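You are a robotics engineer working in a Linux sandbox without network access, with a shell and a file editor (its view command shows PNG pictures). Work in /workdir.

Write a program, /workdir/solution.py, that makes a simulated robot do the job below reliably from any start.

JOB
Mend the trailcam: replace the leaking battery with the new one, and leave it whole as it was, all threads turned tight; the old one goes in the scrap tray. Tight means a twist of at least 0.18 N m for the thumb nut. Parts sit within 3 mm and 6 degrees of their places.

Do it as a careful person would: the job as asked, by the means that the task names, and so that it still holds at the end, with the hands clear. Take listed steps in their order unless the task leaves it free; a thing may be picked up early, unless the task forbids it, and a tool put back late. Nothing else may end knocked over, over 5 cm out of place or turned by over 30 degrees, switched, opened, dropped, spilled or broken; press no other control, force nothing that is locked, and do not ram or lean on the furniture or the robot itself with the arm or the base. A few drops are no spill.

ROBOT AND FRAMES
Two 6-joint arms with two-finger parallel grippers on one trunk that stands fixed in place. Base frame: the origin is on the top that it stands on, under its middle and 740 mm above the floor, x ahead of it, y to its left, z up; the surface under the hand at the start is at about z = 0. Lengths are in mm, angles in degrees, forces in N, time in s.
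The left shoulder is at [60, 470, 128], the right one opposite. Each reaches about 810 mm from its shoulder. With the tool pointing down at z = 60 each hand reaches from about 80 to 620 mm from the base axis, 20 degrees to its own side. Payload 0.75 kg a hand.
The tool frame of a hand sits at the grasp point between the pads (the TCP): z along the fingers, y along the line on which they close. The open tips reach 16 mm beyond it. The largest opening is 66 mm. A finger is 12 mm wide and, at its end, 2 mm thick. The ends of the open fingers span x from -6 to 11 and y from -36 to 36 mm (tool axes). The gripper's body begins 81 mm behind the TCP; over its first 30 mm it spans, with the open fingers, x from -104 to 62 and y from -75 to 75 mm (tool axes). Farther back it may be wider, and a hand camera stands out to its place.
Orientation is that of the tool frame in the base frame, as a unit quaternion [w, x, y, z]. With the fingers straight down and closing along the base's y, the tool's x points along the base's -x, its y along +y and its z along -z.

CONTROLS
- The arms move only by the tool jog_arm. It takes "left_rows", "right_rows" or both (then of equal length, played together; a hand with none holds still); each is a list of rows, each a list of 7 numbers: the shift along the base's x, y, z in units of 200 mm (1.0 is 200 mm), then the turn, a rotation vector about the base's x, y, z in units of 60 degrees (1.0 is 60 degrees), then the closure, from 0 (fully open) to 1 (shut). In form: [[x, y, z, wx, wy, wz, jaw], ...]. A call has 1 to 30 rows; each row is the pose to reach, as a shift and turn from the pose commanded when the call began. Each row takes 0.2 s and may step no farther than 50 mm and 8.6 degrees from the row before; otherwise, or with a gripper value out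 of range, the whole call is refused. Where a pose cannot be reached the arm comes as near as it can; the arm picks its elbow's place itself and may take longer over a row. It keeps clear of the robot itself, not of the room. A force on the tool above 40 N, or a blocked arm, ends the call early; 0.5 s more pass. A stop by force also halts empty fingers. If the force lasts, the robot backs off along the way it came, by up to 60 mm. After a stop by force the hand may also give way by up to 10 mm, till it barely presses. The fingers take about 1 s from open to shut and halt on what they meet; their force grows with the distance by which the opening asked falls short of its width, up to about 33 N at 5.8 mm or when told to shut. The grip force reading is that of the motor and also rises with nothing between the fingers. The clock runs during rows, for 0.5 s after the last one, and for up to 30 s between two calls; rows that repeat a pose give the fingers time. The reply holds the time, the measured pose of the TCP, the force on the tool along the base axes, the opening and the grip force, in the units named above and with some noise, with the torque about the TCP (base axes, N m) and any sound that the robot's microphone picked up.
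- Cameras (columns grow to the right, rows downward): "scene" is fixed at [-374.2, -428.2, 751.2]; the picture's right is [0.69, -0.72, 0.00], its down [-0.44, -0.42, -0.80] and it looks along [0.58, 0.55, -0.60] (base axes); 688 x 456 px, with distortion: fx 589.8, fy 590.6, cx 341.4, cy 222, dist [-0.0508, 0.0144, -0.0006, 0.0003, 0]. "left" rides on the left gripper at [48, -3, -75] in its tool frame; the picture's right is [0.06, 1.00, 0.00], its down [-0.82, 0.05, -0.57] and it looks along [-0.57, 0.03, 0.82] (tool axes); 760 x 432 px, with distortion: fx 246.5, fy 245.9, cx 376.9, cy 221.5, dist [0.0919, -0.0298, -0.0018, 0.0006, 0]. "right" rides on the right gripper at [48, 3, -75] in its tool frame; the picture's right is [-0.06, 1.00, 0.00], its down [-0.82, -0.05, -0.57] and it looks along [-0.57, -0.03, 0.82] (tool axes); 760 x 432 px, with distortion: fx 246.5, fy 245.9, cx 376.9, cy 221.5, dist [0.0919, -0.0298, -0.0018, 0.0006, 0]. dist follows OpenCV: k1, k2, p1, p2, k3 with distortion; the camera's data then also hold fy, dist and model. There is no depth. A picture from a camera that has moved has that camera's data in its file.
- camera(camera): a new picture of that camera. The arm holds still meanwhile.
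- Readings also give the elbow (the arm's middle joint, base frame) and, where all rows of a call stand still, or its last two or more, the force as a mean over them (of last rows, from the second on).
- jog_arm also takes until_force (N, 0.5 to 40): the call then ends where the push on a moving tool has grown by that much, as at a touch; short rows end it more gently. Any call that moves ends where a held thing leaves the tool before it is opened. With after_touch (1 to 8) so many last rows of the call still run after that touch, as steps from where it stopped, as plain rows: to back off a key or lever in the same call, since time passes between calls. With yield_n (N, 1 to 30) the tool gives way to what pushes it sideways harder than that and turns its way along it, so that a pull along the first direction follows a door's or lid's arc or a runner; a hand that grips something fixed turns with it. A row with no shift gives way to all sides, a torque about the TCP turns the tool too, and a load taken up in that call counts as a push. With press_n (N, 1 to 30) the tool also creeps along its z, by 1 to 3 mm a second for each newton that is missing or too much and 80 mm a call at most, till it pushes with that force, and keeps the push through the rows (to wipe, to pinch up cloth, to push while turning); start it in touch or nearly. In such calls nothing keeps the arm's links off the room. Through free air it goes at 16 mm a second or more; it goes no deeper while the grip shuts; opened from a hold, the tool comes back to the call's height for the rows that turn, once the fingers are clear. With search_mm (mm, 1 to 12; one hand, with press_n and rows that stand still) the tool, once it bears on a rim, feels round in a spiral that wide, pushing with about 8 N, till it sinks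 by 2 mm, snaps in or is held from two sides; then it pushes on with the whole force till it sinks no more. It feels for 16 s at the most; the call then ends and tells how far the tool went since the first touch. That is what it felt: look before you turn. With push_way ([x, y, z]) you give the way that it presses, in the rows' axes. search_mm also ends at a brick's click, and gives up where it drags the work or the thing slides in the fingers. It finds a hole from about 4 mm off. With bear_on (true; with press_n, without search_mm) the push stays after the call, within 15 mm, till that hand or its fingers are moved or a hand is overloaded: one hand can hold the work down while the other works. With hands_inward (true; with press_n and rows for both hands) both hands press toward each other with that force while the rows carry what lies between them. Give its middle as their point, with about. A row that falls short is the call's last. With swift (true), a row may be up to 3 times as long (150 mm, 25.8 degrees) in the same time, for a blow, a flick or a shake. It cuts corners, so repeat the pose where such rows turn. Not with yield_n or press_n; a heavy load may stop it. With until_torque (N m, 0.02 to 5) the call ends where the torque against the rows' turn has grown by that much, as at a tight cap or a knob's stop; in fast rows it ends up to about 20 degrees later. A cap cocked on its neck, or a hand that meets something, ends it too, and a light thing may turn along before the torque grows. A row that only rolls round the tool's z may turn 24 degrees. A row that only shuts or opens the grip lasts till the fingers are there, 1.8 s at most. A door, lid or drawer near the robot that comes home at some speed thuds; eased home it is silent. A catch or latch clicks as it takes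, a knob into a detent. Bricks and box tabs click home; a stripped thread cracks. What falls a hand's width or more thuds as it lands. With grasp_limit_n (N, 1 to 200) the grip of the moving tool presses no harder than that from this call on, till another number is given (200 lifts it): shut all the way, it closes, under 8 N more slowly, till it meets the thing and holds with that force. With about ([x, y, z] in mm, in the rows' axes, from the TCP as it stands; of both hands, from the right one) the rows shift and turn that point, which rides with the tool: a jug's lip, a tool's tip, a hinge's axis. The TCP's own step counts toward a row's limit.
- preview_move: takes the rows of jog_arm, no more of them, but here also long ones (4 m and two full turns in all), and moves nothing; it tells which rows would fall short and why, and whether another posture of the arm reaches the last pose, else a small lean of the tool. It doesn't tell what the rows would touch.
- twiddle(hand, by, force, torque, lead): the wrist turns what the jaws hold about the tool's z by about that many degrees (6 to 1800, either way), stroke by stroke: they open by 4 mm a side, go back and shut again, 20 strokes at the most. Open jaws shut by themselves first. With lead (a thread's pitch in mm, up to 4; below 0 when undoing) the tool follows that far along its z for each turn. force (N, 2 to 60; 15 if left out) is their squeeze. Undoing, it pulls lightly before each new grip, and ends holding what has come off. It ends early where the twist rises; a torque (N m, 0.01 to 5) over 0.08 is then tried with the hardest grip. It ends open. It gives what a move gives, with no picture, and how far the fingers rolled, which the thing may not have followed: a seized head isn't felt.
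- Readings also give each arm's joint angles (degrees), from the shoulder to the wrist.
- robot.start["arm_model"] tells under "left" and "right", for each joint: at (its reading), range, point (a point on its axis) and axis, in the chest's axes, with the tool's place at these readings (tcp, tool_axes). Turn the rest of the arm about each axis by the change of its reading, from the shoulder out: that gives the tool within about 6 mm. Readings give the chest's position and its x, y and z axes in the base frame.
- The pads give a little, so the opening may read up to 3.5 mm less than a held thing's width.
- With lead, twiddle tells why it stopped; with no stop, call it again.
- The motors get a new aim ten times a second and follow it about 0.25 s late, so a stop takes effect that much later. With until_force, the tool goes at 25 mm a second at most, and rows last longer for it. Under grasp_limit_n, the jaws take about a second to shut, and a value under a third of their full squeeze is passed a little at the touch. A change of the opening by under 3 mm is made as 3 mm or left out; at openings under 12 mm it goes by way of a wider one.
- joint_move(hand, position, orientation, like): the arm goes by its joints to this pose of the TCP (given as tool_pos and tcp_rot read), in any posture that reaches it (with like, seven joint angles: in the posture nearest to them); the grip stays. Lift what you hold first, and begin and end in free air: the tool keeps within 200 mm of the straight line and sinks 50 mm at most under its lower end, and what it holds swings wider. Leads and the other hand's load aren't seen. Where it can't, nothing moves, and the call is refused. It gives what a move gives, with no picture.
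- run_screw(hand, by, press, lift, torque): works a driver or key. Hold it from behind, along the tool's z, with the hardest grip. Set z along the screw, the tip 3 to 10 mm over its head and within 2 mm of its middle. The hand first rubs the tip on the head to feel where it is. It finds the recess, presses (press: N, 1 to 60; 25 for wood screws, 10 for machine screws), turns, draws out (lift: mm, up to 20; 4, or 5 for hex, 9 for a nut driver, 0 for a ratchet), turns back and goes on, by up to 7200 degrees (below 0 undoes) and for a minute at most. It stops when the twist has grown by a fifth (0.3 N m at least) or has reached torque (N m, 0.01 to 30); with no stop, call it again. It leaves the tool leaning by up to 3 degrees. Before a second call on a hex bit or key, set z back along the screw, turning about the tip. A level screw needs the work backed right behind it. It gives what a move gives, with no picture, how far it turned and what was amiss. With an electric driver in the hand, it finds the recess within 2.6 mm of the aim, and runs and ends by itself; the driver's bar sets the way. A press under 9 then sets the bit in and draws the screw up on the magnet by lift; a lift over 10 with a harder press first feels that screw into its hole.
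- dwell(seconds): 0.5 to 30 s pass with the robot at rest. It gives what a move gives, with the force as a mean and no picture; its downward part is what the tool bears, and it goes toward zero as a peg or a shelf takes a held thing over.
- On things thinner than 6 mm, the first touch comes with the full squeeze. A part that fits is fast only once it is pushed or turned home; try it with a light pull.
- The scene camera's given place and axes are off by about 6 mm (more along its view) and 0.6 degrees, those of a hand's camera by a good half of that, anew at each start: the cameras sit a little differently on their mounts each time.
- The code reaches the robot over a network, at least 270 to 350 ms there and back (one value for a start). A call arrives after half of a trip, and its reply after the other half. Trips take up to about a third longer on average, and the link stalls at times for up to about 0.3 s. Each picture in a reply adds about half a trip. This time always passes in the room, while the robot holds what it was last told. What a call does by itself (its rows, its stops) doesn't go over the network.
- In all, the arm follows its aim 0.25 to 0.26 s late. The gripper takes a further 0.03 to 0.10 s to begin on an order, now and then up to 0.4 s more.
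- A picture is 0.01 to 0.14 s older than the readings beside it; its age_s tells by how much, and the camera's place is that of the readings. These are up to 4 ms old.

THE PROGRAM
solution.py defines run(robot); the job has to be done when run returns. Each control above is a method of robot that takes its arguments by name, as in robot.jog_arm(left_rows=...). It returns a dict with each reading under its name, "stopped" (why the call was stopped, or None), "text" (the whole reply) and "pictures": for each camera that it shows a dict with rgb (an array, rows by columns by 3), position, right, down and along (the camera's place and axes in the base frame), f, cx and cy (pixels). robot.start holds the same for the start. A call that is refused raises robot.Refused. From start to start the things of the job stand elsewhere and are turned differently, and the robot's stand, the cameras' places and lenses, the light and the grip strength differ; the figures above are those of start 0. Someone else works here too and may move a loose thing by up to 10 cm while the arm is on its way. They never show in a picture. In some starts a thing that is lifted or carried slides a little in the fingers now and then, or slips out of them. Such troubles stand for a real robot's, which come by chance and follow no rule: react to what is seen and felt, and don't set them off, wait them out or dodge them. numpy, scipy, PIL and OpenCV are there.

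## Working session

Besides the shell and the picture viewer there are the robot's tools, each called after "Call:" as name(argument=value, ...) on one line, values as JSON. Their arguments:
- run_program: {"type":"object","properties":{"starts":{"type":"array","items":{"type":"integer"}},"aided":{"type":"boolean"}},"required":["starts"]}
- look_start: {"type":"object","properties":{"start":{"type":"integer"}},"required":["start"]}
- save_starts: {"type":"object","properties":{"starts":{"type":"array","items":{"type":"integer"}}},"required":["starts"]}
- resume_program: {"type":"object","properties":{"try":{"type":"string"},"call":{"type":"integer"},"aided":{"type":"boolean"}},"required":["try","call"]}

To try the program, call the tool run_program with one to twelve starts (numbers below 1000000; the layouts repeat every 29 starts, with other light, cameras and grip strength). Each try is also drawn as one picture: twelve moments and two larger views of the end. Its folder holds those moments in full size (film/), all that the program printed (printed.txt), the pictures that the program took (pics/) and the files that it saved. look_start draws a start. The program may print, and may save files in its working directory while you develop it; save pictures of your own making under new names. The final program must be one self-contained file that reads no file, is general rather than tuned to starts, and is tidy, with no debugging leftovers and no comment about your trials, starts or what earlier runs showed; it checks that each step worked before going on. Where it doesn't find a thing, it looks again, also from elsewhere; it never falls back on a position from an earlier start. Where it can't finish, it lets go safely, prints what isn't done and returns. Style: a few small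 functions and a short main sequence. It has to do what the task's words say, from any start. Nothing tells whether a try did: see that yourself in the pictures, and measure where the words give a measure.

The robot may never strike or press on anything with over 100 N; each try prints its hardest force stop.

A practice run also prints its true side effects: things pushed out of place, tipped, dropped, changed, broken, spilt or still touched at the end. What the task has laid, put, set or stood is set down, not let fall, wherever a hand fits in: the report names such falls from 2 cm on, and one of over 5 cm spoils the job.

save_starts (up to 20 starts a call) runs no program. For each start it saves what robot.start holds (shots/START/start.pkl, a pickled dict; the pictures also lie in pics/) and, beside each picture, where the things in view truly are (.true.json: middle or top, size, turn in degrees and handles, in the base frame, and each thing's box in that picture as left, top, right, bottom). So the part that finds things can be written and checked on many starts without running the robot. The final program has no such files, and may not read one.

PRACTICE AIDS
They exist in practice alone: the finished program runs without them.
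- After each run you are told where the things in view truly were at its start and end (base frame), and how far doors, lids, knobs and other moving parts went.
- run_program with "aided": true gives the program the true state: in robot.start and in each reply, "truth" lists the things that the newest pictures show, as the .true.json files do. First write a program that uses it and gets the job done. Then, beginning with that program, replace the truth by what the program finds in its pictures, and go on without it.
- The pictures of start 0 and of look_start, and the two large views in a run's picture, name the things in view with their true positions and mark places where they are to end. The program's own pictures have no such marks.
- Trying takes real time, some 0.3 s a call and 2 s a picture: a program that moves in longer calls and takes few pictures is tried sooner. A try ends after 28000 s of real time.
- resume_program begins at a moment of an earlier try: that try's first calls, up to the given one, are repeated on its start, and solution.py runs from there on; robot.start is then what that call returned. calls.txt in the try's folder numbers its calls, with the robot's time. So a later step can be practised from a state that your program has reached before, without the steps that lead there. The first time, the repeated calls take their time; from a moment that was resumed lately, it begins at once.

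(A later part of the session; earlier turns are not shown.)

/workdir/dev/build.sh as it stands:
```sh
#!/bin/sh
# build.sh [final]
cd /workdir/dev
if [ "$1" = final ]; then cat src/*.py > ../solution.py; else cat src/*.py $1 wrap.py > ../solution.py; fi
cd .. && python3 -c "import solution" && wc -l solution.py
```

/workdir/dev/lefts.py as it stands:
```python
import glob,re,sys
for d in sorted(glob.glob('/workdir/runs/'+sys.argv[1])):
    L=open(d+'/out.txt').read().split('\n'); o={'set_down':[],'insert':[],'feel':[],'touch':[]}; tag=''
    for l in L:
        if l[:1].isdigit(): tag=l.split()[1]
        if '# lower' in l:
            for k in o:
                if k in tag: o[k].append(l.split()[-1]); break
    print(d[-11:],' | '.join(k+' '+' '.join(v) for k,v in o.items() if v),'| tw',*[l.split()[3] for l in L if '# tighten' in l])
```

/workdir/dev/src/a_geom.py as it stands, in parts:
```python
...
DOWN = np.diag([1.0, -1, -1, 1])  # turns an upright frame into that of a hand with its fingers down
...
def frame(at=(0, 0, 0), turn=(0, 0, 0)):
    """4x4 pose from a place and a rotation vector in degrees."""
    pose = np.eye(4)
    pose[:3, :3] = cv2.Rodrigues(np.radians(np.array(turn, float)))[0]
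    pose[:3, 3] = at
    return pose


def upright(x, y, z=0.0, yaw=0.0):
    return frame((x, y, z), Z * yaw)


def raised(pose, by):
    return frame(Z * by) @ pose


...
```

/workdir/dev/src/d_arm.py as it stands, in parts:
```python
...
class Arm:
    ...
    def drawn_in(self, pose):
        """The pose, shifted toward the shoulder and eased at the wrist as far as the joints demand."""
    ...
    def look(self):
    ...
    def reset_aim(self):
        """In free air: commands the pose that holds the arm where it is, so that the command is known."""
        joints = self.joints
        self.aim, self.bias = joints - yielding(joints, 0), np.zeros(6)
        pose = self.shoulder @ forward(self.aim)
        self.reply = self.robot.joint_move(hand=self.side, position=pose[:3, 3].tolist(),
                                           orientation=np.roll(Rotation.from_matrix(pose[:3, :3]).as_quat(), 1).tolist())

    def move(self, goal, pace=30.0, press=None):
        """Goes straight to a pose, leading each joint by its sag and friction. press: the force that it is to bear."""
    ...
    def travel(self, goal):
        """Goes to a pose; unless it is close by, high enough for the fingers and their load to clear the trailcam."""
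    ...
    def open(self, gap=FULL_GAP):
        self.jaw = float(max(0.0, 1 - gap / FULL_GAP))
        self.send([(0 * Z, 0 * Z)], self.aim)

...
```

```bash
cd /workdir/dev; python3 lefts.py '025_*'; f=../runs/025_start110/out.txt; n=$(grep -n "PRINT remove" $f | head -1 | cut -d: -f1); sed -n "$((n-14)),$((n+75))p" $f | grep -v "# fit\|# settle" | cut -c1-200
```

```text
25_start100 set_down -0.7 -0.9 1.0 0.9 -0.1 0.1 | insert 5.9 0.4 0.0 5.4 4.6 | feel 0.3 0.1 0.1 0.8 1.0 | touch -0.6 | tw 0.29 0.33
25_start101 set_down -1.2 0.3 3.7 1.5 0.9 | insert 7.3 1.4 0.7 4.6 4.8 | feel 0.1 0.2 -0.2 1.2 1.0 | touch 0.4 | tw 0.30 0.29
25_start102 set_down -1.4 -0.9 1.4 4.7 0.2 | insert 5.2 2.7 0.2 4.6 4.5 | feel 0.2 0.2 0.0 0.8 0.9 | touch -0.4 | tw 0.30 0.32
25_start103 set_down -0.5 -0.6 3.5 2.3 1.0 | insert 5.7 19.3 19.3 1.2 0.2 4.2 4.9 | feel 0.5 0.2 0.2 1.0 1.2 | touch -0.1 | tw 0.33 0.30
25_start104 set_down -0.9 -2.2 2.5 1.6 1.3 0.0 0.7 | insert 4.5 1.1 23.6 11.4 7.3 11.6 7.4 9.7 7.3 7.4 7.1 7.2 10.7 7.1 6.8 10.9 6.7 10.8 10.8 10.6 10.6 8.8 4.5 4.2 0.4 5.2 5.1 | feel -0.1 -0.3 -0.0 0.7 0.7 | touch 0.1 | tw 0.30 0.29
25_start105 set_down -0.7 -1.6 2.1 1.2 0.4 -0.1 | insert 6.1 1.1 0.5 5.0 5.2 | feel 0.4 0.1 0.1 0.9 0.8 | touch -0.5 | tw 0.29 0.29
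25_start106 set_down -2.8 -0.9 1.7 3.6 0.1 | insert 6.2 18.8 18.6 0.5 0.0 4.6 5.1 | feel 0.2 0.1 -0.0 1.1 1.2 | touch -0.6 | tw 0.29 0.35
25_start107 set_down -2.2 -4.9 -0.4 2.3 -1.5 | insert 5.4 1.0 3.7 2.1 10.8 4.5 4.4 | feel 0.1 0.1 0.1 1.1 0.8 | touch -0.0 | tw 0.29 0.30
25_start108 set_down -0.7 3.4 0.4 1.6 0.1 1.1 | insert 5.9 1.5 0.6 4.5 4.9 | feel -0.0 -0.0 -0.2 0.7 0.8 | touch 0.4 | tw 0.35 0.29
25_start109 set_down -0.3 -0.9 0.9 1.3 0.5 1.1 | insert 5.9 0.5 0.5 4.6 5.0 | feel -0.1 0.1 -0.1 0.8 0.7 | touch -0.3 | tw 0.29 0.31
25_start110 set_down -1.2 -1.7 | feel 16.3 | touch -0.5 | tw
25_start111 set_down -1.0 -1.3 4.4 1.0 | feel -12.6 | touch -0.1 | tw
      # move to [237.8  69.3 190.4] err [-0.  -0.2  0.6] dq [ 0.01  0.08 -0.23 -0.05  0.21  0.09] press None
211 remove/take/take_off/grasp/open t=467.9 l p=[239.4, 68.2, 188.7] j7=-23.5 F=[-2.1, 3.7, -2.6] Tz=0.0 gap=65.7/0.0 
212 take/take_off/grasp/settle/move t=469.6 l p=[239.9, 67.1, 188.8] j7=-23.2 F=[3.1, -6.7, 3.5] Tz=0.02 gap=65.7/0.0 
      # move to [237.8  69.3 190.4] err [ 0.5 -1.2  1.1] dq [-0.04  0.08 -0.32  0.08 -0.02 -0.29] press None
213 take/take_off/grasp/settle/move t=471.3 l p=[239.1, 68.9, 188.7] j7=-23.7 F=[-0.7, 0.9, 0.1] Tz=0.02 gap=65.7/0.1 
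      # move to [237.8  69.3 191.5] err [-0.3  0.6 -0.1] dq [-0.02 -0.04  0.08  0.04  0.1   0.22] press None
214 remove/take/take_off/grasp/move t=473.9 l p=[239.3, 68.9, 155.8] j7=-23.3 F=[-1.5, 2.9, -0.6] Tz=0.03 gap=65.7/0.0 
      # move to [237.8  69.3 160. ] err [-0.1  0.6 -1.5] dq [ 0.07  0.03  0.24 -0.11 -0.13  0.02] press None
215 take/take_off/grasp/settle/move t=475.6 l p=[240.1, 68.1, 158.0] j7=-23.5 F=[-0.2, 0.1, -0.2] Tz=-0.03 gap=65.7/0.0 
      # move to [237.8  69.3 160. ] err [ 0.7 -0.2  0.7] dq [ 0.12  0.02 -0.16 -0.11  0.05  0.15] press None
216 take/take_off/grasp/close_on/shut t=477.6 l p=[240.1, 68.3, 158.1] j7=-23.5 F=[-0.3, 1.6, -0.2] Tz=0.01 gap=50.9/32.5 
217 remove/take/take_off/lift/move t=482.1 l p=[240.7, 68.7, 215.3] j7=-23.6 F=[-0.3, 3.0, -0.9] Tz=0.01 gap=0.0/19.7 {'stopped': 'stopped in row 16 (left hand): the held thing left the tool; the comm
PRINT remove cover: stopped in row 16 (left hand): the held thing left the tool; the commanded pose is now the measured one
218 recover/open t=483.4 l p=[240.7, 68.7, 215.3] j7=-23.6 F=[-1.4, 2.3, -0.9] Tz=-0.01 gap=6.1/0.1 
219 recover/move t=487.9 l p=[241.5, 68.7, 284.0] j7=-23.9 F=[3.0, -8.7, 5.3] Tz=0.03 gap=6.1/0.1 
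      # move to [239.1  69.6 278. ] err [0.9 0.  8.7] dq [ 0.09 -0.13 -1.53  0.03  0.68  0.33] press 0
220 recover/reset_aim t=489.0 l p=[241.5, 68.8, 284.0] j7=-23.9 F=[3.4, -7.3, 3.4] Tz=-0.03 gap=6.1/0.0 
221 recover/feel/touch/travel/move t=490.9 l p=[239.2, 69.1, 244.4] j7=-23.4 F=[2.6, -3.9, 1.2] Tz=-0.01 gap=6.1/0.0 
      # move to [237.8  69.3 247.4] err [-0.2  0.8 -0.3] dq [-0.   -0.31  0.52  0.04 -0.36  0.03] press None
222 recover/feel/touch/shut t=492.1 l p=[239.2, 69.1, 244.5] j7=-23.4 F=[2.5, -6.4, 2.9] Tz=0.0 gap=0.0/26.1 
223 recover/feel/touch/settle/move t=493.9 l p=[239.0, 69.4, 239.2] j7=-23.4 F=[1.1, -4.2, -0.8] Tz=-0.07 gap=0.0/26.1 
      # move to [237.8  69.3 242.4] err [-0.4  1.1 -0.5] dq [-0.02 -0.19  0.38  0.06 -0.09  0.01] press None
224 recover/feel/touch/lower/move t=496.0 l p=[239.9, 67.7, 236.2] j7=-23.4 F=[5.4, -11.3, 4.9] Tz=-0.05 gap=0.0/25.3 
      # move to [237.8  69.3 238.9] err [ 0.5 -0.7 -0. ] dq [ 0.01  0.15 -0.22  0.04  0.02  0.03] press 0.0
225 recover/feel/touch/lower/move t=498.1 l p=[239.4, 68.7, 233.4] j7=-23.4 F=[0.8, -2.4, 0.0] Tz=-0.01 gap=0.0/25.9 
      # move to [237.8  69.3 235.9] err [0.  0.3 0.2] dq [-0.02 -0.18  0.23  0.08 -0.2  -0.  ] press 0.0
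226 recover/feel/touch/lower/move t=500.1 l p=[239.6, 68.5, 230.8] j7=-23.4 F=[2.6, -4.1, 1.2] Tz=0.02 gap=0.0/25.6 
      # move to [237.8  69.3 233.1] err [0.2 0.1 0.4] dq [-0.04  0.2  -0.37  0.17  0.42 -0.02] press 0.0
227 recover/feel/touch/lower/move t=502.2 l p=[239.3, 67.6, 228.5] j7=-23.4 F=[1.4, -1.7, 0.1] Tz=0.01 gap=0.0/26.1 
      # move to [237.8  69.3 230.5] err [-0.1 -0.8  0.7] dq [ 0.03  0.06 -0.22 -0.18  0.03  0.01] press 0.0
228 recover/feel/touch/lower/move t=504.3 l p=[239.4, 67.8, 226.3] j7=-23.4 F=[1.4, -2.6, -1.0] Tz=0.04 gap=0.0/24.9 
      # move to [237.8  69.3 228.2] err [ 0.  -0.6  0.8] dq [-0.01 -0.02 -0.12 -0.03 -0.05 -0.03] press 0.1
229 recover/feel/touch/lower/move t=506.4 l p=[238.8, 68.8, 223.2] j7=-23.4 F=[-3.4, 9.0, -6.3] Tz=0.0 gap=0.0/25.7 
      # move to [237.8  69.3 226. ] err [-0.6  0.4 -0.1] dq [-0.03 -0.01  0.04 -0.05  0.14 -0.04] press 0.2
230 recover/feel/touch/lower/move t=508.5 l p=[240.1, 67.1, 219.7] j7=-23.4 F=[1.7, -0.1, 0.5] Tz=0.01 gap=0.0/26.1 
      # move to [237.8  69.3 219.9] err [ 0.7 -1.3  2.5] dq [ 0.04  0.   -0.48 -0.06  0.03  0.01] press 0.0
231 recover/feel/touch/lower/move t=510.6 l p=[239.3, 68.1, 217.7] j7=-23.3 F=[-1.6, 4.2, -2.3] Tz=0.02 gap=0.0/26.1 
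      # move to [237.8  69.3 219.4] err [-0.1 -0.3  1. ] dq [-0.02  0.1  -0.34 -0.01  0.3  -0.05] press 2.7
232 recover/feel/touch/lower/move t=512.8 l p=[239.7, 67.7, 216.3] j7=-23.3 F=[0.5, -3.0, 2.9] Tz=0.03 gap=0.0/26.1 
      # move to [237.8  69.3 217.4] err [ 0.3 -0.7  1.6] dq [-0.01  0.14 -0.51  0.03  0.32 -0.04] press 3.2
233 recover/feel/touch/lower/move t=514.8 l p=[239.5, 68.0, 212.1] j7=-23.3 F=[-2.1, 5.4, -2.5] Tz=0.01 gap=0.0/25.8 
      # move to [237.8  69.3 216. ] err [ 0.1 -0.4 -1.2] dq [-0.    0.12  0.06 -0.01 -0.12 -0.04] press 4.6
234 recover/feel/touch/lower/move t=516.9 l p=[239.8, 67.3, 211.4] j7=-23.3 F=[2.2, -3.8, 2.8] Tz=0.01 gap=0.0/25.7 
      # move to [237.8  69.3 211.8] err [ 0.4 -1.1  2.3] dq [-0.02  0.22 -0.77  0.03  0.5  -0.06] press 1.8
235 recover/feel/touch/lower/move t=519.0 l p=[239.2, 68.9, 207.3] j7=-23.3 F=[-4.3, 7.4, -5.4] Tz=0.01 gap=0.0/25.3 
      # move to [237.8  69.3 211.1] err [-0.2  0.5 -1.1] dq [ 0.02  0.19 -0.06 -0.03  0.3  -0.03] press 4.3
236 recover/feel/touch/lower/move t=521.1 l p=[239.6, 67.8, 205.8] j7=-23.3 F=[3.1, -6.0, 3.3] Tz=0.03 gap=0.0/26.2 
      # move to [237.8  69.3 207. ] err [ 0.2 -0.6  1.5] dq [-0.02  0.1  -0.43  0.03  0.28 -0.07] press 1.7
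237 recover/feel/touch/lower/move t=523.2 l p=[239.5, 68.4, 202.5] j7=-23.3 F=[3.0, -4.9, 1.6] Tz=0.02 gap=0.0/25.6 
      # move to [237.8  69.3 205.5] err [ 0.1  0.  -0.3] dq [-0.03  0.08 -0.06  0.1   0.08 -0.09] press 2.9
238 recover/feel/touch/lower/move t=525.3 l p=[240.5, 67.6, 201.7] j7=-23.5 F=[-2.0, 5.3, -1.4] Tz=0.0 gap=0.0/26.0 
      # move to [237.8  69.3 202.2] err [ 1.1 -0.8  2.2] dq [ 0.16  0.07 -0.52 -0.14  0.21  0.18] press 1.4
239 recover/feel/touch/lower/move t=527.4 l p=[238.8, 69.1, 196.8] j7=-23.4 F=[3.2, -4.0, 3.0] Tz=0.01 gap=0.0/26.1 
      # move to [237.8  69.3 201.4] err [-0.6  0.7 -1.9] dq [-0.04  0.04  0.3   0.01 -0.03  0.05] press 3.7
240 recover/feel/touch/lower/move t=529.5 l p=[239.2, 67.8, 197.0] j7=-23.4 F=[-1.0, -1.6, 6.1] Tz=0.02 gap=0.0/25.7 
      # move to [237.8  69.3 193.5] err [-0.2 -0.6  6.2] dq [-0.03 -0.27 -0.79 -0.06  0.61 -0.02] press 0.0
      # lower left 16.3
241 recover/feel/touch/move t=531.4 l p=[239.4, 67.7, 212.4] j7=-23.4 F=[0.4, -0.9, -0.6] Tz=-0.03 gap=0.0/26.1 
      # move to [237.8  69.3 214.7] err [-0.  -0.6  0.4] dq [-0.02  0.36 -0.61 -0.02  0.56  0.02] press 0
      # feel cover rise 16.288134928163714
242 remove/take/take_off/travel/move t=533.1 l p=[240.3, 66.6, 204.7] j7=-23.4 F=[2.6, -4.4, 1.4] Tz=-0.01 gap=0.0/25.6 
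      # move to [237.8  69.3 206.7] err [ 0.9 -1.7  0.7] dq [ 0.02  0.38 -0.69 -0.01  0.26  0.05] press None
243 remove/take/take_off/grasp/open t=535.4 l p=[240.1, 67.0, 204.8] j7=-23.4 F=[-2.7, 6.8, -3.8] Tz=-0.02 gap=66.1/0.0 
244 take/take_off/grasp/settle/move t=537.0 l p=[239.7, 68.4, 204.1] j7=-23.5 F=[1.4, -4.1, 1.6] Tz=-0.01 gap=66.1/0.1 
      # move to [237.8  69.3 206.7] err [0.3 0.1 0.1] dq [ 0.11  0.02 -0.06 -0.16  0.05  0.21] press None
245 remove/take/take_off/grasp/move t=540.0 l p=[240.8, 67.0, 180.6] j7=-23.9 F=[0.2, -0.7, 5.5] Tz=-0.05 gap=66.1/0.0 
      # move to [237.9  69.3 176.3] err [ 1.4 -1.3  7. ] dq [-0.06 -0.47 -0.65  0.34  0.1   0.29] press None
246 remove/take/take_off/grasp/move t=541.9 l p=[240.8, 66.8, 180.4] j7=-23.6 F=[3.6, -10.1, 8.8] Tz=0.02 gap=66.1/0.1 
      # move to [237.9  69.3 176.3] err [ 1.4 -1.5  6.8] dq [-0.09 -0.5  -0.56  0.38 -0.07  0.09] press None
PRINT remove cover: the fingers came down on something
247 recover/open t=543.0 l p=[240.8, 67.0, 180.5] j7=-23.7 F=[5.0, -9.8, 7.3] Tz=-0.06 gap=66.1/0.0 
248 recover/move t=547.5 l p=[240.8, 66.2, 236.4] j7=-23.7 F=[3.2, -7.8, 2.7] Tz=-0.01 gap=66.1/0.1 
      # move to [239.3  68.  243.2] err [-0.  -0.8 -4.1] dq [-0.04  0.82 -0.43 -0.01  0.59  0.09] press 0
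249 recover/reset_aim t=548.6 l p=[241.0, 66.0, 236.2] j7=-23.7 F=[4.6, -11.3, 5.7] Tz=0.02 gap=66.1/0.0 
250 remove/take/take_off/travel/move t=550.5 l p=[238.4, 70.5, 204.9] j7=-23.4 F=[-4.3, 8.8, -6.0] Tz=0.0 gap=66.1/0.1 
      # move to [237.8  69.3 206.7] err [-1.   2.2  0.9] dq [ 0.04 -0.57  0.65 -0.11 -0.18 -0.01] press None
251 remove/take/take_off/grasp/open t=551.6 l p=[238.6, 70.0, 206.0] j7=-23.4 F=[-4.5, 9.5, -5.3] Tz=0.02 gap=66.1/0.1 
252 take/take_off/grasp/settle/move t=553.3 l p=[239.9, 67.5, 202.1] j7=-23.4 F=[2.2, -4.7, 0.0] Tz=0.02 gap=66.1/0.0 
      # move to [237.8  69.3 206.7] err [ 0.5 -0.8 -1.9] dq [ 0.03  0.43 -0.27 -0.02  0.15 -0.03] press None
253 take/take_off/grasp/settle/move t=555.0 l p=[239.8, 67.1, 201.3] j7=-23.4 F=[3.4, -6.1, 0.8] Tz=-0.04 gap=66.1/0.0 
      # move to [237.8  69.3 206.7] err [ 0.4 -1.2 -2.7] dq [-0.05  0.34  0.01  0.06 -0.25 -0.1 ] press None
254 take/take_off/grasp/settle/move t=556.6 l p=[239.2, 69.5, 206.4] j7=-23.4 F=[1.6, -3.1, 0.7] Tz=0.01 gap=66.1/0.0 
      # move to [237.8  69.3 206.7] err [-0.2  1.2  2.4] dq [ 0.04 -0.27 -0.06 -0.01  0.29 -0.01] press None
255 take/take_off/grasp/settle/move t=558.4 l p=[239.2, 70.1, 204.9] j7=-23.4 F=[-2.9, 7.6, -5.3] Tz=-0.01 gap=66.1/0.1 
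      # move to [237.8  69.3 206.7] err [-0.2  1.8  0.9] dq [ 0.01 -0.17  0.08  0.12  0.34 -0.04] press None
256 take/take_off/grasp/settle/move t=560.0 l p=[239.0, 69.2, 205.9] j7=-23.4 F=[-3.0, 4.5, -3.9] Tz=0.03 gap=66.1/0.1 
```

```bash
cd /workdir/dev; f=../runs/025_start111/out.txt; n=$(grep -n "PRINT scrap" $f | head -1 | cut -d: -f1); sed -n "$((n-22)),$((n+150))p" $f | grep -v "# fit\|# settle\|look_round/travel\|# register\|survey" | cut -c1-200 | head -90; ls ../runs/025_start111 ../runs/025_start111/film
```

```text
253 remove/set_down/let_go/move t=539.2 l p=[389.6, 94.2, 38.2] j7=-39.2 F=[8.3, -9.7, -0.5] Tz=0.0 gap=27.8/0.1 
      # move to [379.9  89.3  42.5] err [ 0.9 -1.1 -1.3] dq [ 0.01  0.3  -0.27 -0.05 -0.14 -0.14] press None
254 scrap/check_leak/travel/move t=542.0 l p=[391.3, 94.8, 213.5] j7=-38.4 F=[7.2, -8.6, 6.0] Tz=0.03 gap=27.8/0.1 
      # move to [380.8  88.2 213.4] err [-0.1 -1.1  3. ] dq [-0.07  0.07 -0.71 -0.05  0.32 -0.35] press None
255 scrap/check_leak/travel/move t=547.4 l p=[242.7, 66.2, 211.7] j7=67.2 F=[0.1, 0.4, -3.7] Tz=-0.03 gap=27.8/0.0 
      # move to [230.6  63.  215. ] err [-0.3 -1.1 -1.8] dq [-0.12  0.37 -0.22  0.07  0.1  -0.03] press None
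256 scrap/check_leak/look PICTURE left
257 scrap/take/take_off/travel/move t=552.1 l p=[243.7, 63.5, 211.7] j7=-22.5 F=[-0.1, -1.3, -1.0] Tz=0.02 gap=27.8/0.0 
      # move to [230.6  60.  213.4] err [ 0.8 -0.8 -0.1] dq [ 0.11  0.15 -0.19 -0.13 -0.06 -0.15] press None
258 scrap/take/take_off/travel/move t=554.0 l p=[242.5, 64.1, 171.1] j7=-22.7 F=[1.9, -4.3, 1.6] Tz=-0.03 gap=27.8/0.0 
      # move to [230.6  60.  172.4] err [-0.1  0.1  0.2] dq [-0.01 -0.08  0.08 -0.01 -0.06  0.04] press None
259 scrap/take/take_off/grasp/open t=555.2 l p=[242.3, 64.0, 171.1] j7=-22.7 F=[2.9, -6.6, 1.7] Tz=0.01 gap=45.8/0.1 
260 take/take_off/grasp/settle/move t=556.8 l p=[242.8, 63.6, 171.1] j7=-22.6 F=[3.2, -6.2, 0.9] Tz=-0.01 gap=45.8/0.0 
      # move to [230.6  60.  172.4] err [ 0.2 -0.4  0.2] dq [-0.03 -0.11  0.13  0.07 -0.29 -0.  ] press None
261 scrap/take/take_off/grasp/move t=559.0 l p=[241.5, 66.1, 149.1] j7=-22.6 F=[-3.8, 8.3, -5.5] Tz=-0.02 gap=45.8/0.0 
      # move to [230.5  60.  150.5] err [-0.9  2.3  0.2] dq [ 0.07 -0.28  0.39 -0.14  0.2  -0.04] press None
262 take/take_off/grasp/settle/move t=560.6 l p=[242.5, 64.3, 148.3] j7=-22.6 F=[0.0, 1.6, -2.3] Tz=0.01 gap=45.8/0.0 
      # move to [230.6  60.  150.5] err [ 0.1  0.5 -0.6] dq [ 0.09 -0.06  0.22 -0.13 -0.15 -0.02] press None
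263 take/take_off/grasp/close_on/shut t=562.0 l p=[242.2, 64.2, 148.4] j7=-22.6 F=[2.2, -4.2, 0.5] Tz=0.03 gap=24.6/32.5 
264 scrap/take/take_off/lift/move t=566.5 l p=[243.2, 65.2, 208.1] j7=-22.6 F=[3.1, -5.6, 3.6] Tz=0.01 gap=0.0/23.9 {'stopped': 'stopped in row 16 (left hand): the held thing left the tool; the comman
PRINT scrap leaking battery: stopped in row 16 (left hand): the held thing left the tool; the commanded pose is now the measured one
265 recover/open t=567.7 l p=[242.9, 65.1, 208.0] j7=-22.6 F=[0.0, 1.4, -1.2] Tz=-0.03 gap=6.0/0.0 
266 recover/move t=572.1 l p=[242.8, 65.0, 276.4] j7=-22.6 F=[1.4, -2.9, 1.8] Tz=0.01 gap=6.0/0.1 
      # move to [230.6  60.8 269.6] err [-0.1 -0.4  8.5] dq [ 0.07 -0.24 -1.29 -0.22  0.52  0.07] press 0
267 recover/reset_aim t=573.2 l p=[242.8, 65.0, 276.4] j7=-22.6 F=[1.1, -2.6, 1.7] Tz=0.01 gap=6.0/0.1 
268 recover/feel/touch/travel/move t=575.0 l p=[243.7, 67.8, 225.2] j7=-22.7 F=[0.5, -2.8, -0.9] Tz=0.03 gap=6.0/0.2 
      # move to [230.6  63.  227.4] err [ 0.7  0.4 -0.6] dq [ 0.11 -0.08  0.25 -0.02 -0.24 -0.07] press None
269 recover/feel/touch/shut t=576.3 l p=[244.5, 68.4, 225.2] j7=-22.8 F=[3.3, -5.1, 2.0] Tz=-0.05 gap=0.0/25.9 
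270 recover/feel/touch/settle/move t=577.9 l p=[244.1, 68.5, 219.4] j7=-23.0 F=[0.5, 0.0, -1.8] Tz=-0.01 gap=0.0/26.1 
      # move to [230.6  63.  222.4] err [ 1.1  1.1 -1.5] dq [ 0.14  0.02  0.25  0.1  -0.05  0.14] press None
271 recover/feel/touch/settle/move t=579.5 l p=[243.1, 67.9, 221.0] j7=-22.9 F=[2.1, -1.5, -0.9] Tz=-0.04 gap=0.0/25.6 
      # move to [230.6  63.  222.4] err [0.1 0.5 0.2] dq [ 0.02 -0.04  0.02  0.04  0.09  0.11] press None
272 recover/feel/touch/lower/move t=581.6 l p=[243.0, 67.6, 219.6] j7=-22.9 F=[-1.5, 1.0, -0.7] Tz=0.07 gap=0.0/26.0 
      # move to [230.6  63.  219.6] err [0.  0.2 1.6] dq [ 0.02  0.04 -0.37 -0.02  0.41  0.09] press 0.0
273 recover/feel/touch/lower/move t=583.6 l p=[243.2, 67.4, 218.0] j7=-22.9 F=[2.2, -6.1, 3.4] Tz=-0.01 gap=0.0/26.0 
      # move to [230.6  63.  218.2] err [0.2 0.  1.4] dq [ 0.02  0.01 -0.28  0.02  0.24 -0.02] press 1.4
274 recover/feel/touch/lower/move t=585.6 l p=[243.1, 67.5, 213.7] j7=-22.8 F=[0.9, -0.5, -0.5] Tz=-0.04 gap=0.0/25.7 
      # move to [230.6  63.  216.6] err [ 0.1  0.1 -1.3] dq [ 0.03  0.03  0.2  -0.02 -0.15  0.03] press 2.5
275 recover/feel/touch/lower/move t=587.5 l p=[243.2, 66.8, 210.0] j7=-22.8 F=[-0.4, -1.0, -2.5] Tz=0.01 gap=0.0/25.5 
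      # move to [230.6  63.  212.3] err [ 0.3 -0.5 -0.7] dq [ 0.04  0.07  0.03 -0.09 -0.17 -0.02] press 0.0
276 recover/feel/touch/lower/move t=589.5 l p=[243.0, 67.3, 205.4] j7=-22.7 F=[2.5, -7.4, 2.0] Tz=0.04 gap=0.0/25.5 
      # move to [230.6  63.  205.6] err [0.1 0.  1.4] dq [-0.04 -0.17 -0.02  0.1  -0.05 -0.17] press 0.0
277 recover/feel/touch/lower/move t=591.6 l p=[242.4, 67.7, 200.5] j7=-22.7 F=[0.4, -1.2, -2.0] Tz=0.0 gap=0.0/25.5 
      # move to [230.6  63.  203.9] err [-0.5  0.4 -1.9] dq [-0.02  0.2   0.06 -0.05  0.19 -0.09] press 1.0
278 recover/feel/touch/lower/move t=593.6 l p=[242.4, 66.1, 195.3] j7=-23.0 F=[0.5, -4.2, 1.4] Tz=0.03 gap=0.0/25.9 
      # move to [230.6  63.  196.1] err [-0.5 -1.1  0.8] dq [-0.02  0.09 -0.29 -0.19  0.08  0.14] press 0.0
279 recover/feel/touch/lower/move t=595.7 l p=[243.0, 66.5, 194.0] j7=-23.0 F=[1.7, -4.3, 1.9] Tz=0.03 gap=0.0/26.4 
      # move to [230.6  63.  193.9] err [ 0.1 -0.7  1.6] dq [-0.05  0.04 -0.37  0.06  0.2   0.09] press 0.2
280 recover/feel/touch/lower/move t=597.7 l p=[242.5, 66.6, 192.4] j7=-23.0 F=[3.2, -8.8, 3.7] Tz=0.02 gap=0.0/25.8 
      # move to [230.6  63.  192.5] err [-0.4 -0.6  1.4] dq [-0.03  0.02 -0.31 -0.09  0.22  0.09] press 1.7
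281 recover/feel/touch/lower/move t=599.8 l p=[242.4, 67.6, 189.1] j7=-23.0 F=[-1.3, 1.2, -1.6] Tz=-0.01 gap=0.0/25.6 
      # move to [230.6  63.  191. ] err [-0.4  0.4 -0.3] dq [-0.07 -0.03  0.1   0.08  0.05  0.1 ] press 2.8
282 recover/feel/touch/lower/move t=601.8 l p=[243.2, 68.5, 184.5] j7=-22.9 F=[-0.3, 4.4, -2.3] Tz=0.01 gap=0.0/25.5 
      # move to [230.6  63.  187.6] err [ 0.4  1.3 -1.6] dq [ 0.11  0.04  0.25 -0.    0.05 -0.01] press 1.3
283 recover/feel/touch/lower/move t=603.8 l p=[241.6, 68.5, 179.2] j7=-22.7 F=[-2.9, 7.7, -5.6] Tz=0.0 gap=0.0/25.6 
      # move to [230.6  63.  180.1] err [-1.2  1.4  0.7] dq [-0.02 -0.16  0.09 -0.1   0.36 -0.12] press 0.0
284 recover/feel/touch/lower/move t=605.9 l p=[242.5, 66.8, 176.3] j7=-23.1 F=[2.0, -3.8, -0.6] Tz=0.02 gap=0.0/26.1 
      # move to [230.6  63.  177.8] err [-0.2 -0.3  0.1] dq [-0.04  0.08 -0.14 -0.01  0.13  0.22] press 0.1
285 recover/feel/touch/lower/move t=607.9 l p=[242.6, 67.0, 171.1] j7=-23.1 F=[0.4, -0.8, -0.3] Tz=0.02 gap=0.0/25.5 
      # move to [230.6  63.  171.9] err [-0.1 -0.   0.8] dq [-0.03 -0.04 -0.09  0.04  0.1   0.16] press 0.0
286 recover/feel/touch/lower/move t=609.9 l p=[241.8, 68.3, 168.3] j7=-22.8 F=[-1.7, 3.7, -4.0] Tz=0.01 gap=0.0/25.2 
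      # move to [230.6  63.  169.7] err [-0.9  1.3  0.2] dq [ 0.   -0.1   0.11 -0.09  0.29 -0.06] press 0.2
287 recover/feel/touch/lower/move t=611.9 l p=[242.4, 66.0, 165.8] j7=-23.0 F=[2.7, -7.2, 1.9] Tz=0.01 gap=0.0/25.9 
      # move to [230.6  63.  166.9] err [-0.2 -1.   0.5] dq [-0.03  0.17 -0.35 -0.11  0.21  0.2 ] press 0.0
288 recover/feel/touch/lower/move t=613.9 l p=[242.3, 66.0, 165.6] j7=-23.1 F=[-0.9, 0.0, -0.8] Tz=-0.01 gap=0.0/25.9 
      # move to [230.6  63.  164.4] err [-0.3 -1.   2.8] dq [ 0.   -0.17 -0.28 -0.19  0.08  0.38] press 0.0
289 recover/feel/touch/lower/move t=616.0 l p=[240.8, 66.0, 165.0] j7=-22.7 F=[-1.1, 0.5, 0.3] Tz=0.03 gap=0.0/26.0 
      # move to [230.6  63.  164.2] err [-1.8 -0.9  2.3] dq [-0.33 -0.19 -0.17  0.14  0.14 -0.24] press 3.2
290 recover/feel/touch/lower/move t=618.0 l p=[239.3, 65.7, 163.2] j7=-22.8 F=[1.6, -5.7, 6.6] Tz=0.04 gap=0.0/26.0 
      # move to [230.6  63.  163.5] err [-3.3 -1.2  1.2] dq [-0.45 -0.18  0.03 -0.01 -0.   -0.12] press 5.7
291 recover/feel/touch/lower/move t=620.2 l p=[237.1, 65.6, 160.8] j7=-22.9 F=[-5.2, 7.2, 1.0] Tz=0.0 gap=0.0/25.6 
      # move to [230.6  63.  161.7] err [-5.5 -1.2  0.6] dq [-0.61 -0.13  0.07 -0.25  0.18  0.06] press 6.5
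292 recover/feel/touch/lower/move t=622.6 l p=[235.2, 64.3, 158.7] j7=-22.8 F=[-1.3, -1.0, 6.7] Tz=0.04 gap=0.0/25.9 
      # move to [230.6  63.  159.4] err [-7.4 -2.5  0.9] dq [-0.85 -0.08 -0.07 -0.35  0.23 -0.03] press 6.5
293 recover/feel/touch/lower/move t=625.2 l p=[233.3, 63.8, 156.6] j7=-22.9 F=[-5.8, 5.9, 1.4] Tz=-0.02 gap=0.0/26.1 
      # move to [230.6  63.  157.3] err [-9.3 -2.9  0.9] dq [-1.11 -0.14  0.02 -0.35  0.2   0.1 ] press 6.9
294 recover/feel/touch/lower/move t=628.0 l p=[230.4, 63.1, 151.2] j7=-22.7 F=[-5.4, 4.6, 0.5] Tz=0.02 gap=0.0/25.4 
      # move to [230.6  63.  155.2] err [-12.2  -3.5  -2.4] dq [-1.43  0.27  0.05 -0.46  0.35 -0.16] press 7.2
      # lower left -12.6
295 recover/feel/touch/move t=630.1 l p=[242.5, 67.4, 166.3] j7=-22.9 F=[-0.5, -1.6, -0.2] Tz=0.0 gap=0.0/26.2 
      # move to [230.6  63.  167.8] err [-0.1  0.5  0. ] dq [-0.09 -0.08  0.12  0.21 -0.02  0.02] press 0
      # feel leaking battery rise None
296 search/look_round/open t=631.9 l p=[243.5, 67.7, 171.5] j7=-22.9 F=[-0.8, 2.7, 1.0] Tz=0.04 gap=66.0/0.1 {'heard': 'thud'}
      # move to [231.4  63.6 213.4] err [1.2 0.6 1.5] dq [ 0.22 -0.13 -0.09 -0.09  0.06  0.07] press None
      # move to [231.4  63.2 325. ] err [-0.2 -0.2 -0.6] dq [-0.01  0.13 -0.09 -0.05  0.12  0.1 ] press None
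300 search/look_round/look PICTURE left
      # move to [231.4  63.2 325. ] err [-1.2  1.2  2.5] dq [-0.01 -0.32 -0.02 -0.17  0.15 -0.02] press None
302 search/look_round/look PICTURE left
      # move to [231.4  63.2 325. ] err [ 1.  -2.2 -2.7] dq [ 0.02  0.53 -0.3  -0.04 -0.1   0.07] press None
304 search/look_round/look PICTURE left
../runs/025_start111:
calls.txt
film
film.png
log.pkl
out.txt
pics
printed.txt
solution.py

../runs/025_start111/film:
00_0s.png
01_28s.png
02_71s.png
03_95s.png
04_142s.png
05_181s.png
06_252s.png
07_316s.png
08_439s.png
09_547s.png
10_714s.png
11_771s.png
```

View /workdir/runs/025_start110/film.png

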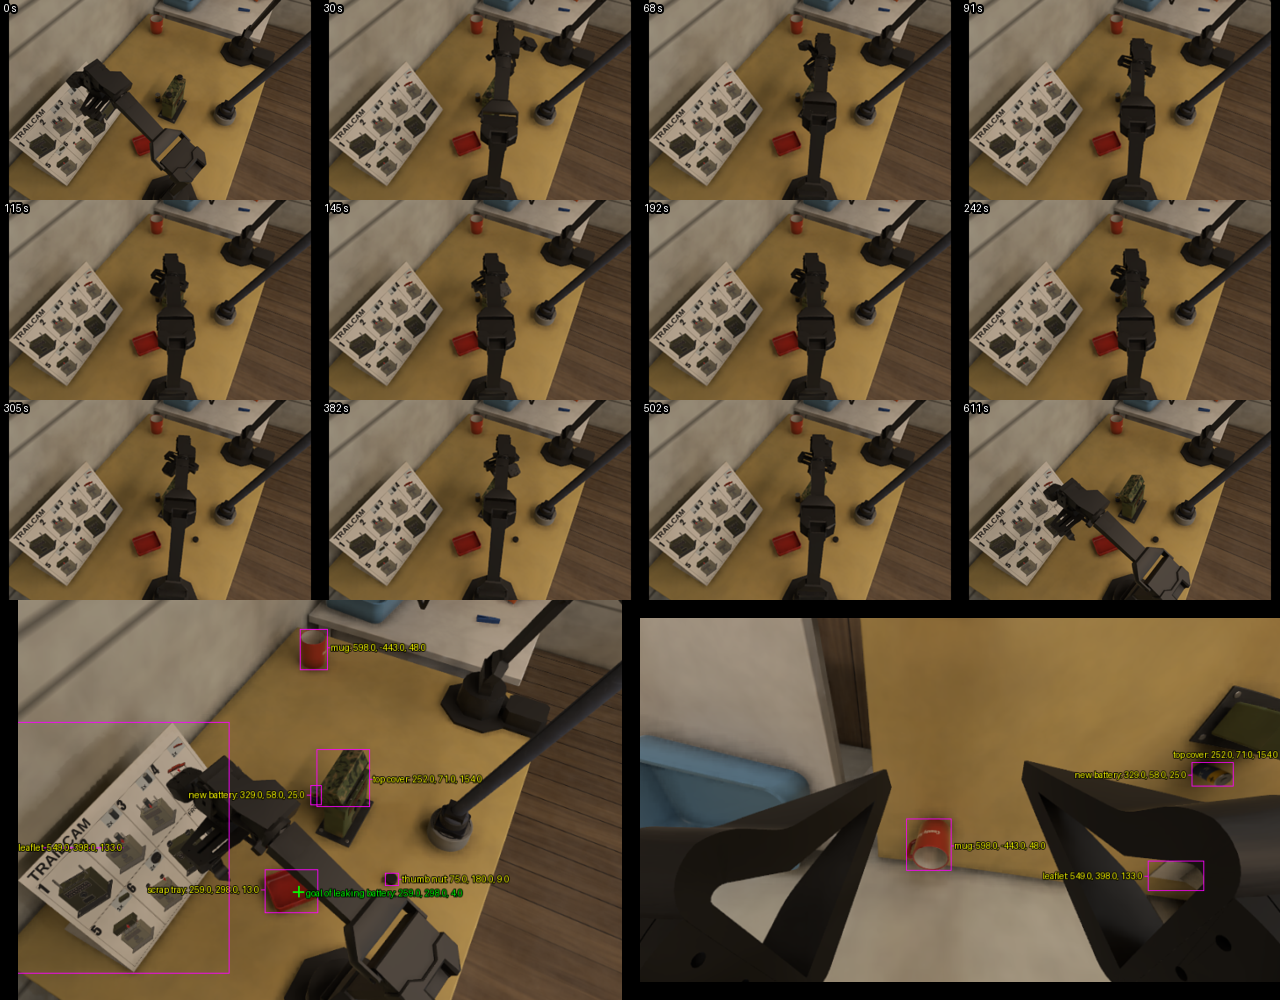

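```bash
cd /workdir/dev; sed -n '216,219p' ../runs/025_start110/calls.txt | cut -c1-200; sed -n '263,266p' ../runs/025_start111/calls.txt | cut -c1-200
cat > t_look.py <<'E'


def recover(bench):
    arm = bench.arm; part = arm.load; arm.load = None; arm.open()
    arm.move(arm.drawn_in(raised(arm.pose, 30)), 8); arm.reset_aim()
    for yaw in (0, 60, 120, -60, -120):
        arm.travel(arm.drawn_in(bench.trailcam.pose @ upright(0, 0, 225, yaw) @ DOWN @ frame(X * 30))); arm.look()
    raise ValueError
E
cat > mkres.sh <<'E'
#!/bin/sh
# mkres.sh RUN CALL [extra.py]
cd /workdir/dev; { [ -n "$3" ] && cat $3; printf "\n_REPLAY = ('$1', $2)\n"; } > /tmp/res.py; ./build.sh /tmp/res.py
E
chmod +x mkres.sh; ./mkres.sh 025_start111 264 t_look.py
```

```text
216 477.6 s jog_arm
217 482.1 s jog_arm
218 483.4 s jog_arm
219 487.9 s jog_arm
263 562.0 s jog_arm
264 566.5 s jog_arm
265 567.7 s jog_arm
266 572.1 s jog_arm
1349 solution.py
```

Call:
resume_program(try="025_start111", call=264, aided=true)

```text
start 111: the program ran to its end; ended at 603 s after 14 calls; force stops 0; side effects: none; picture: runs/026_start111/film.png
truly, at the start (base frame, mm): new battery middle [318.0, 221.0, 25.0], turned -158.0 degrees; top cover middle [240.0, 70.0, 145.0], turned -90.0 degrees; thumb nut middle [240.0, 126.0, 174.0], turned -90.0 degrees; thumb nut middle [240.0, 14.0, 174.0], turned -90.0 degrees; cam scrap top [281.0, 384.0, 4.0], turned -111.0 degrees; scrap tray middle [281.0, 384.0, 13.0], turned -111.0 degrees; leaflet middle [533.0, 435.0, 133.0], turned -88.0 degrees; mug middle [598.0, -443.0, 48.0], turned -60.0 degrees
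truly, at the end (base frame, mm): battery middle [240.0, 100.0, 122.0], turned -90.0 degrees; battery middle [240.0, 40.0, 122.0], turned -90.0 degrees; new battery middle [318.0, 221.0, 25.0], turned -158.0 degrees; contact bar middle [387.0, 99.0, 6.0], turned -89.0 degrees; top cover middle [288.0, 546.0, 20.0], turned -29.0 degrees; thumb nut middle [80.0, 184.0, 9.0], turned -32.0 degrees; thumb nut middle [131.0, 257.0, 9.0], turned 0.0 degrees; leaking battery middle [248.0, 70.0, 138.0], turned -91.0 degrees; cam scrap top [281.0, 384.0, 4.0], turned -111.0 degrees; scrap tray middle [281.0, 384.0, 13.0], turned -111.0 degrees; mug middle [598.0, -443.0, 48.0], turned -60.0 degrees
scrap leaking battery: stopped in row 16 (left hand): the held thing left the tool; the commanded pose is now the measured one
Traceback (most recent call last):
  File "solution.py", line 1342, in run
    try: _run(_Robot(robot))
         ~~~~^^^^^^^^^^^^^^^
  File "solution.py", line 1254, in run
    attempt(bench, *steps[0])
    ~~~~~~~^^^^^^^^^^^^^^^^^^
  File "solution.py", line 1227, in attempt
    recover(bench)
    ~~~~~~~^^^^^^^
  File "solution.py", line 1267, in recover
    raise ValueError
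ValueError
```

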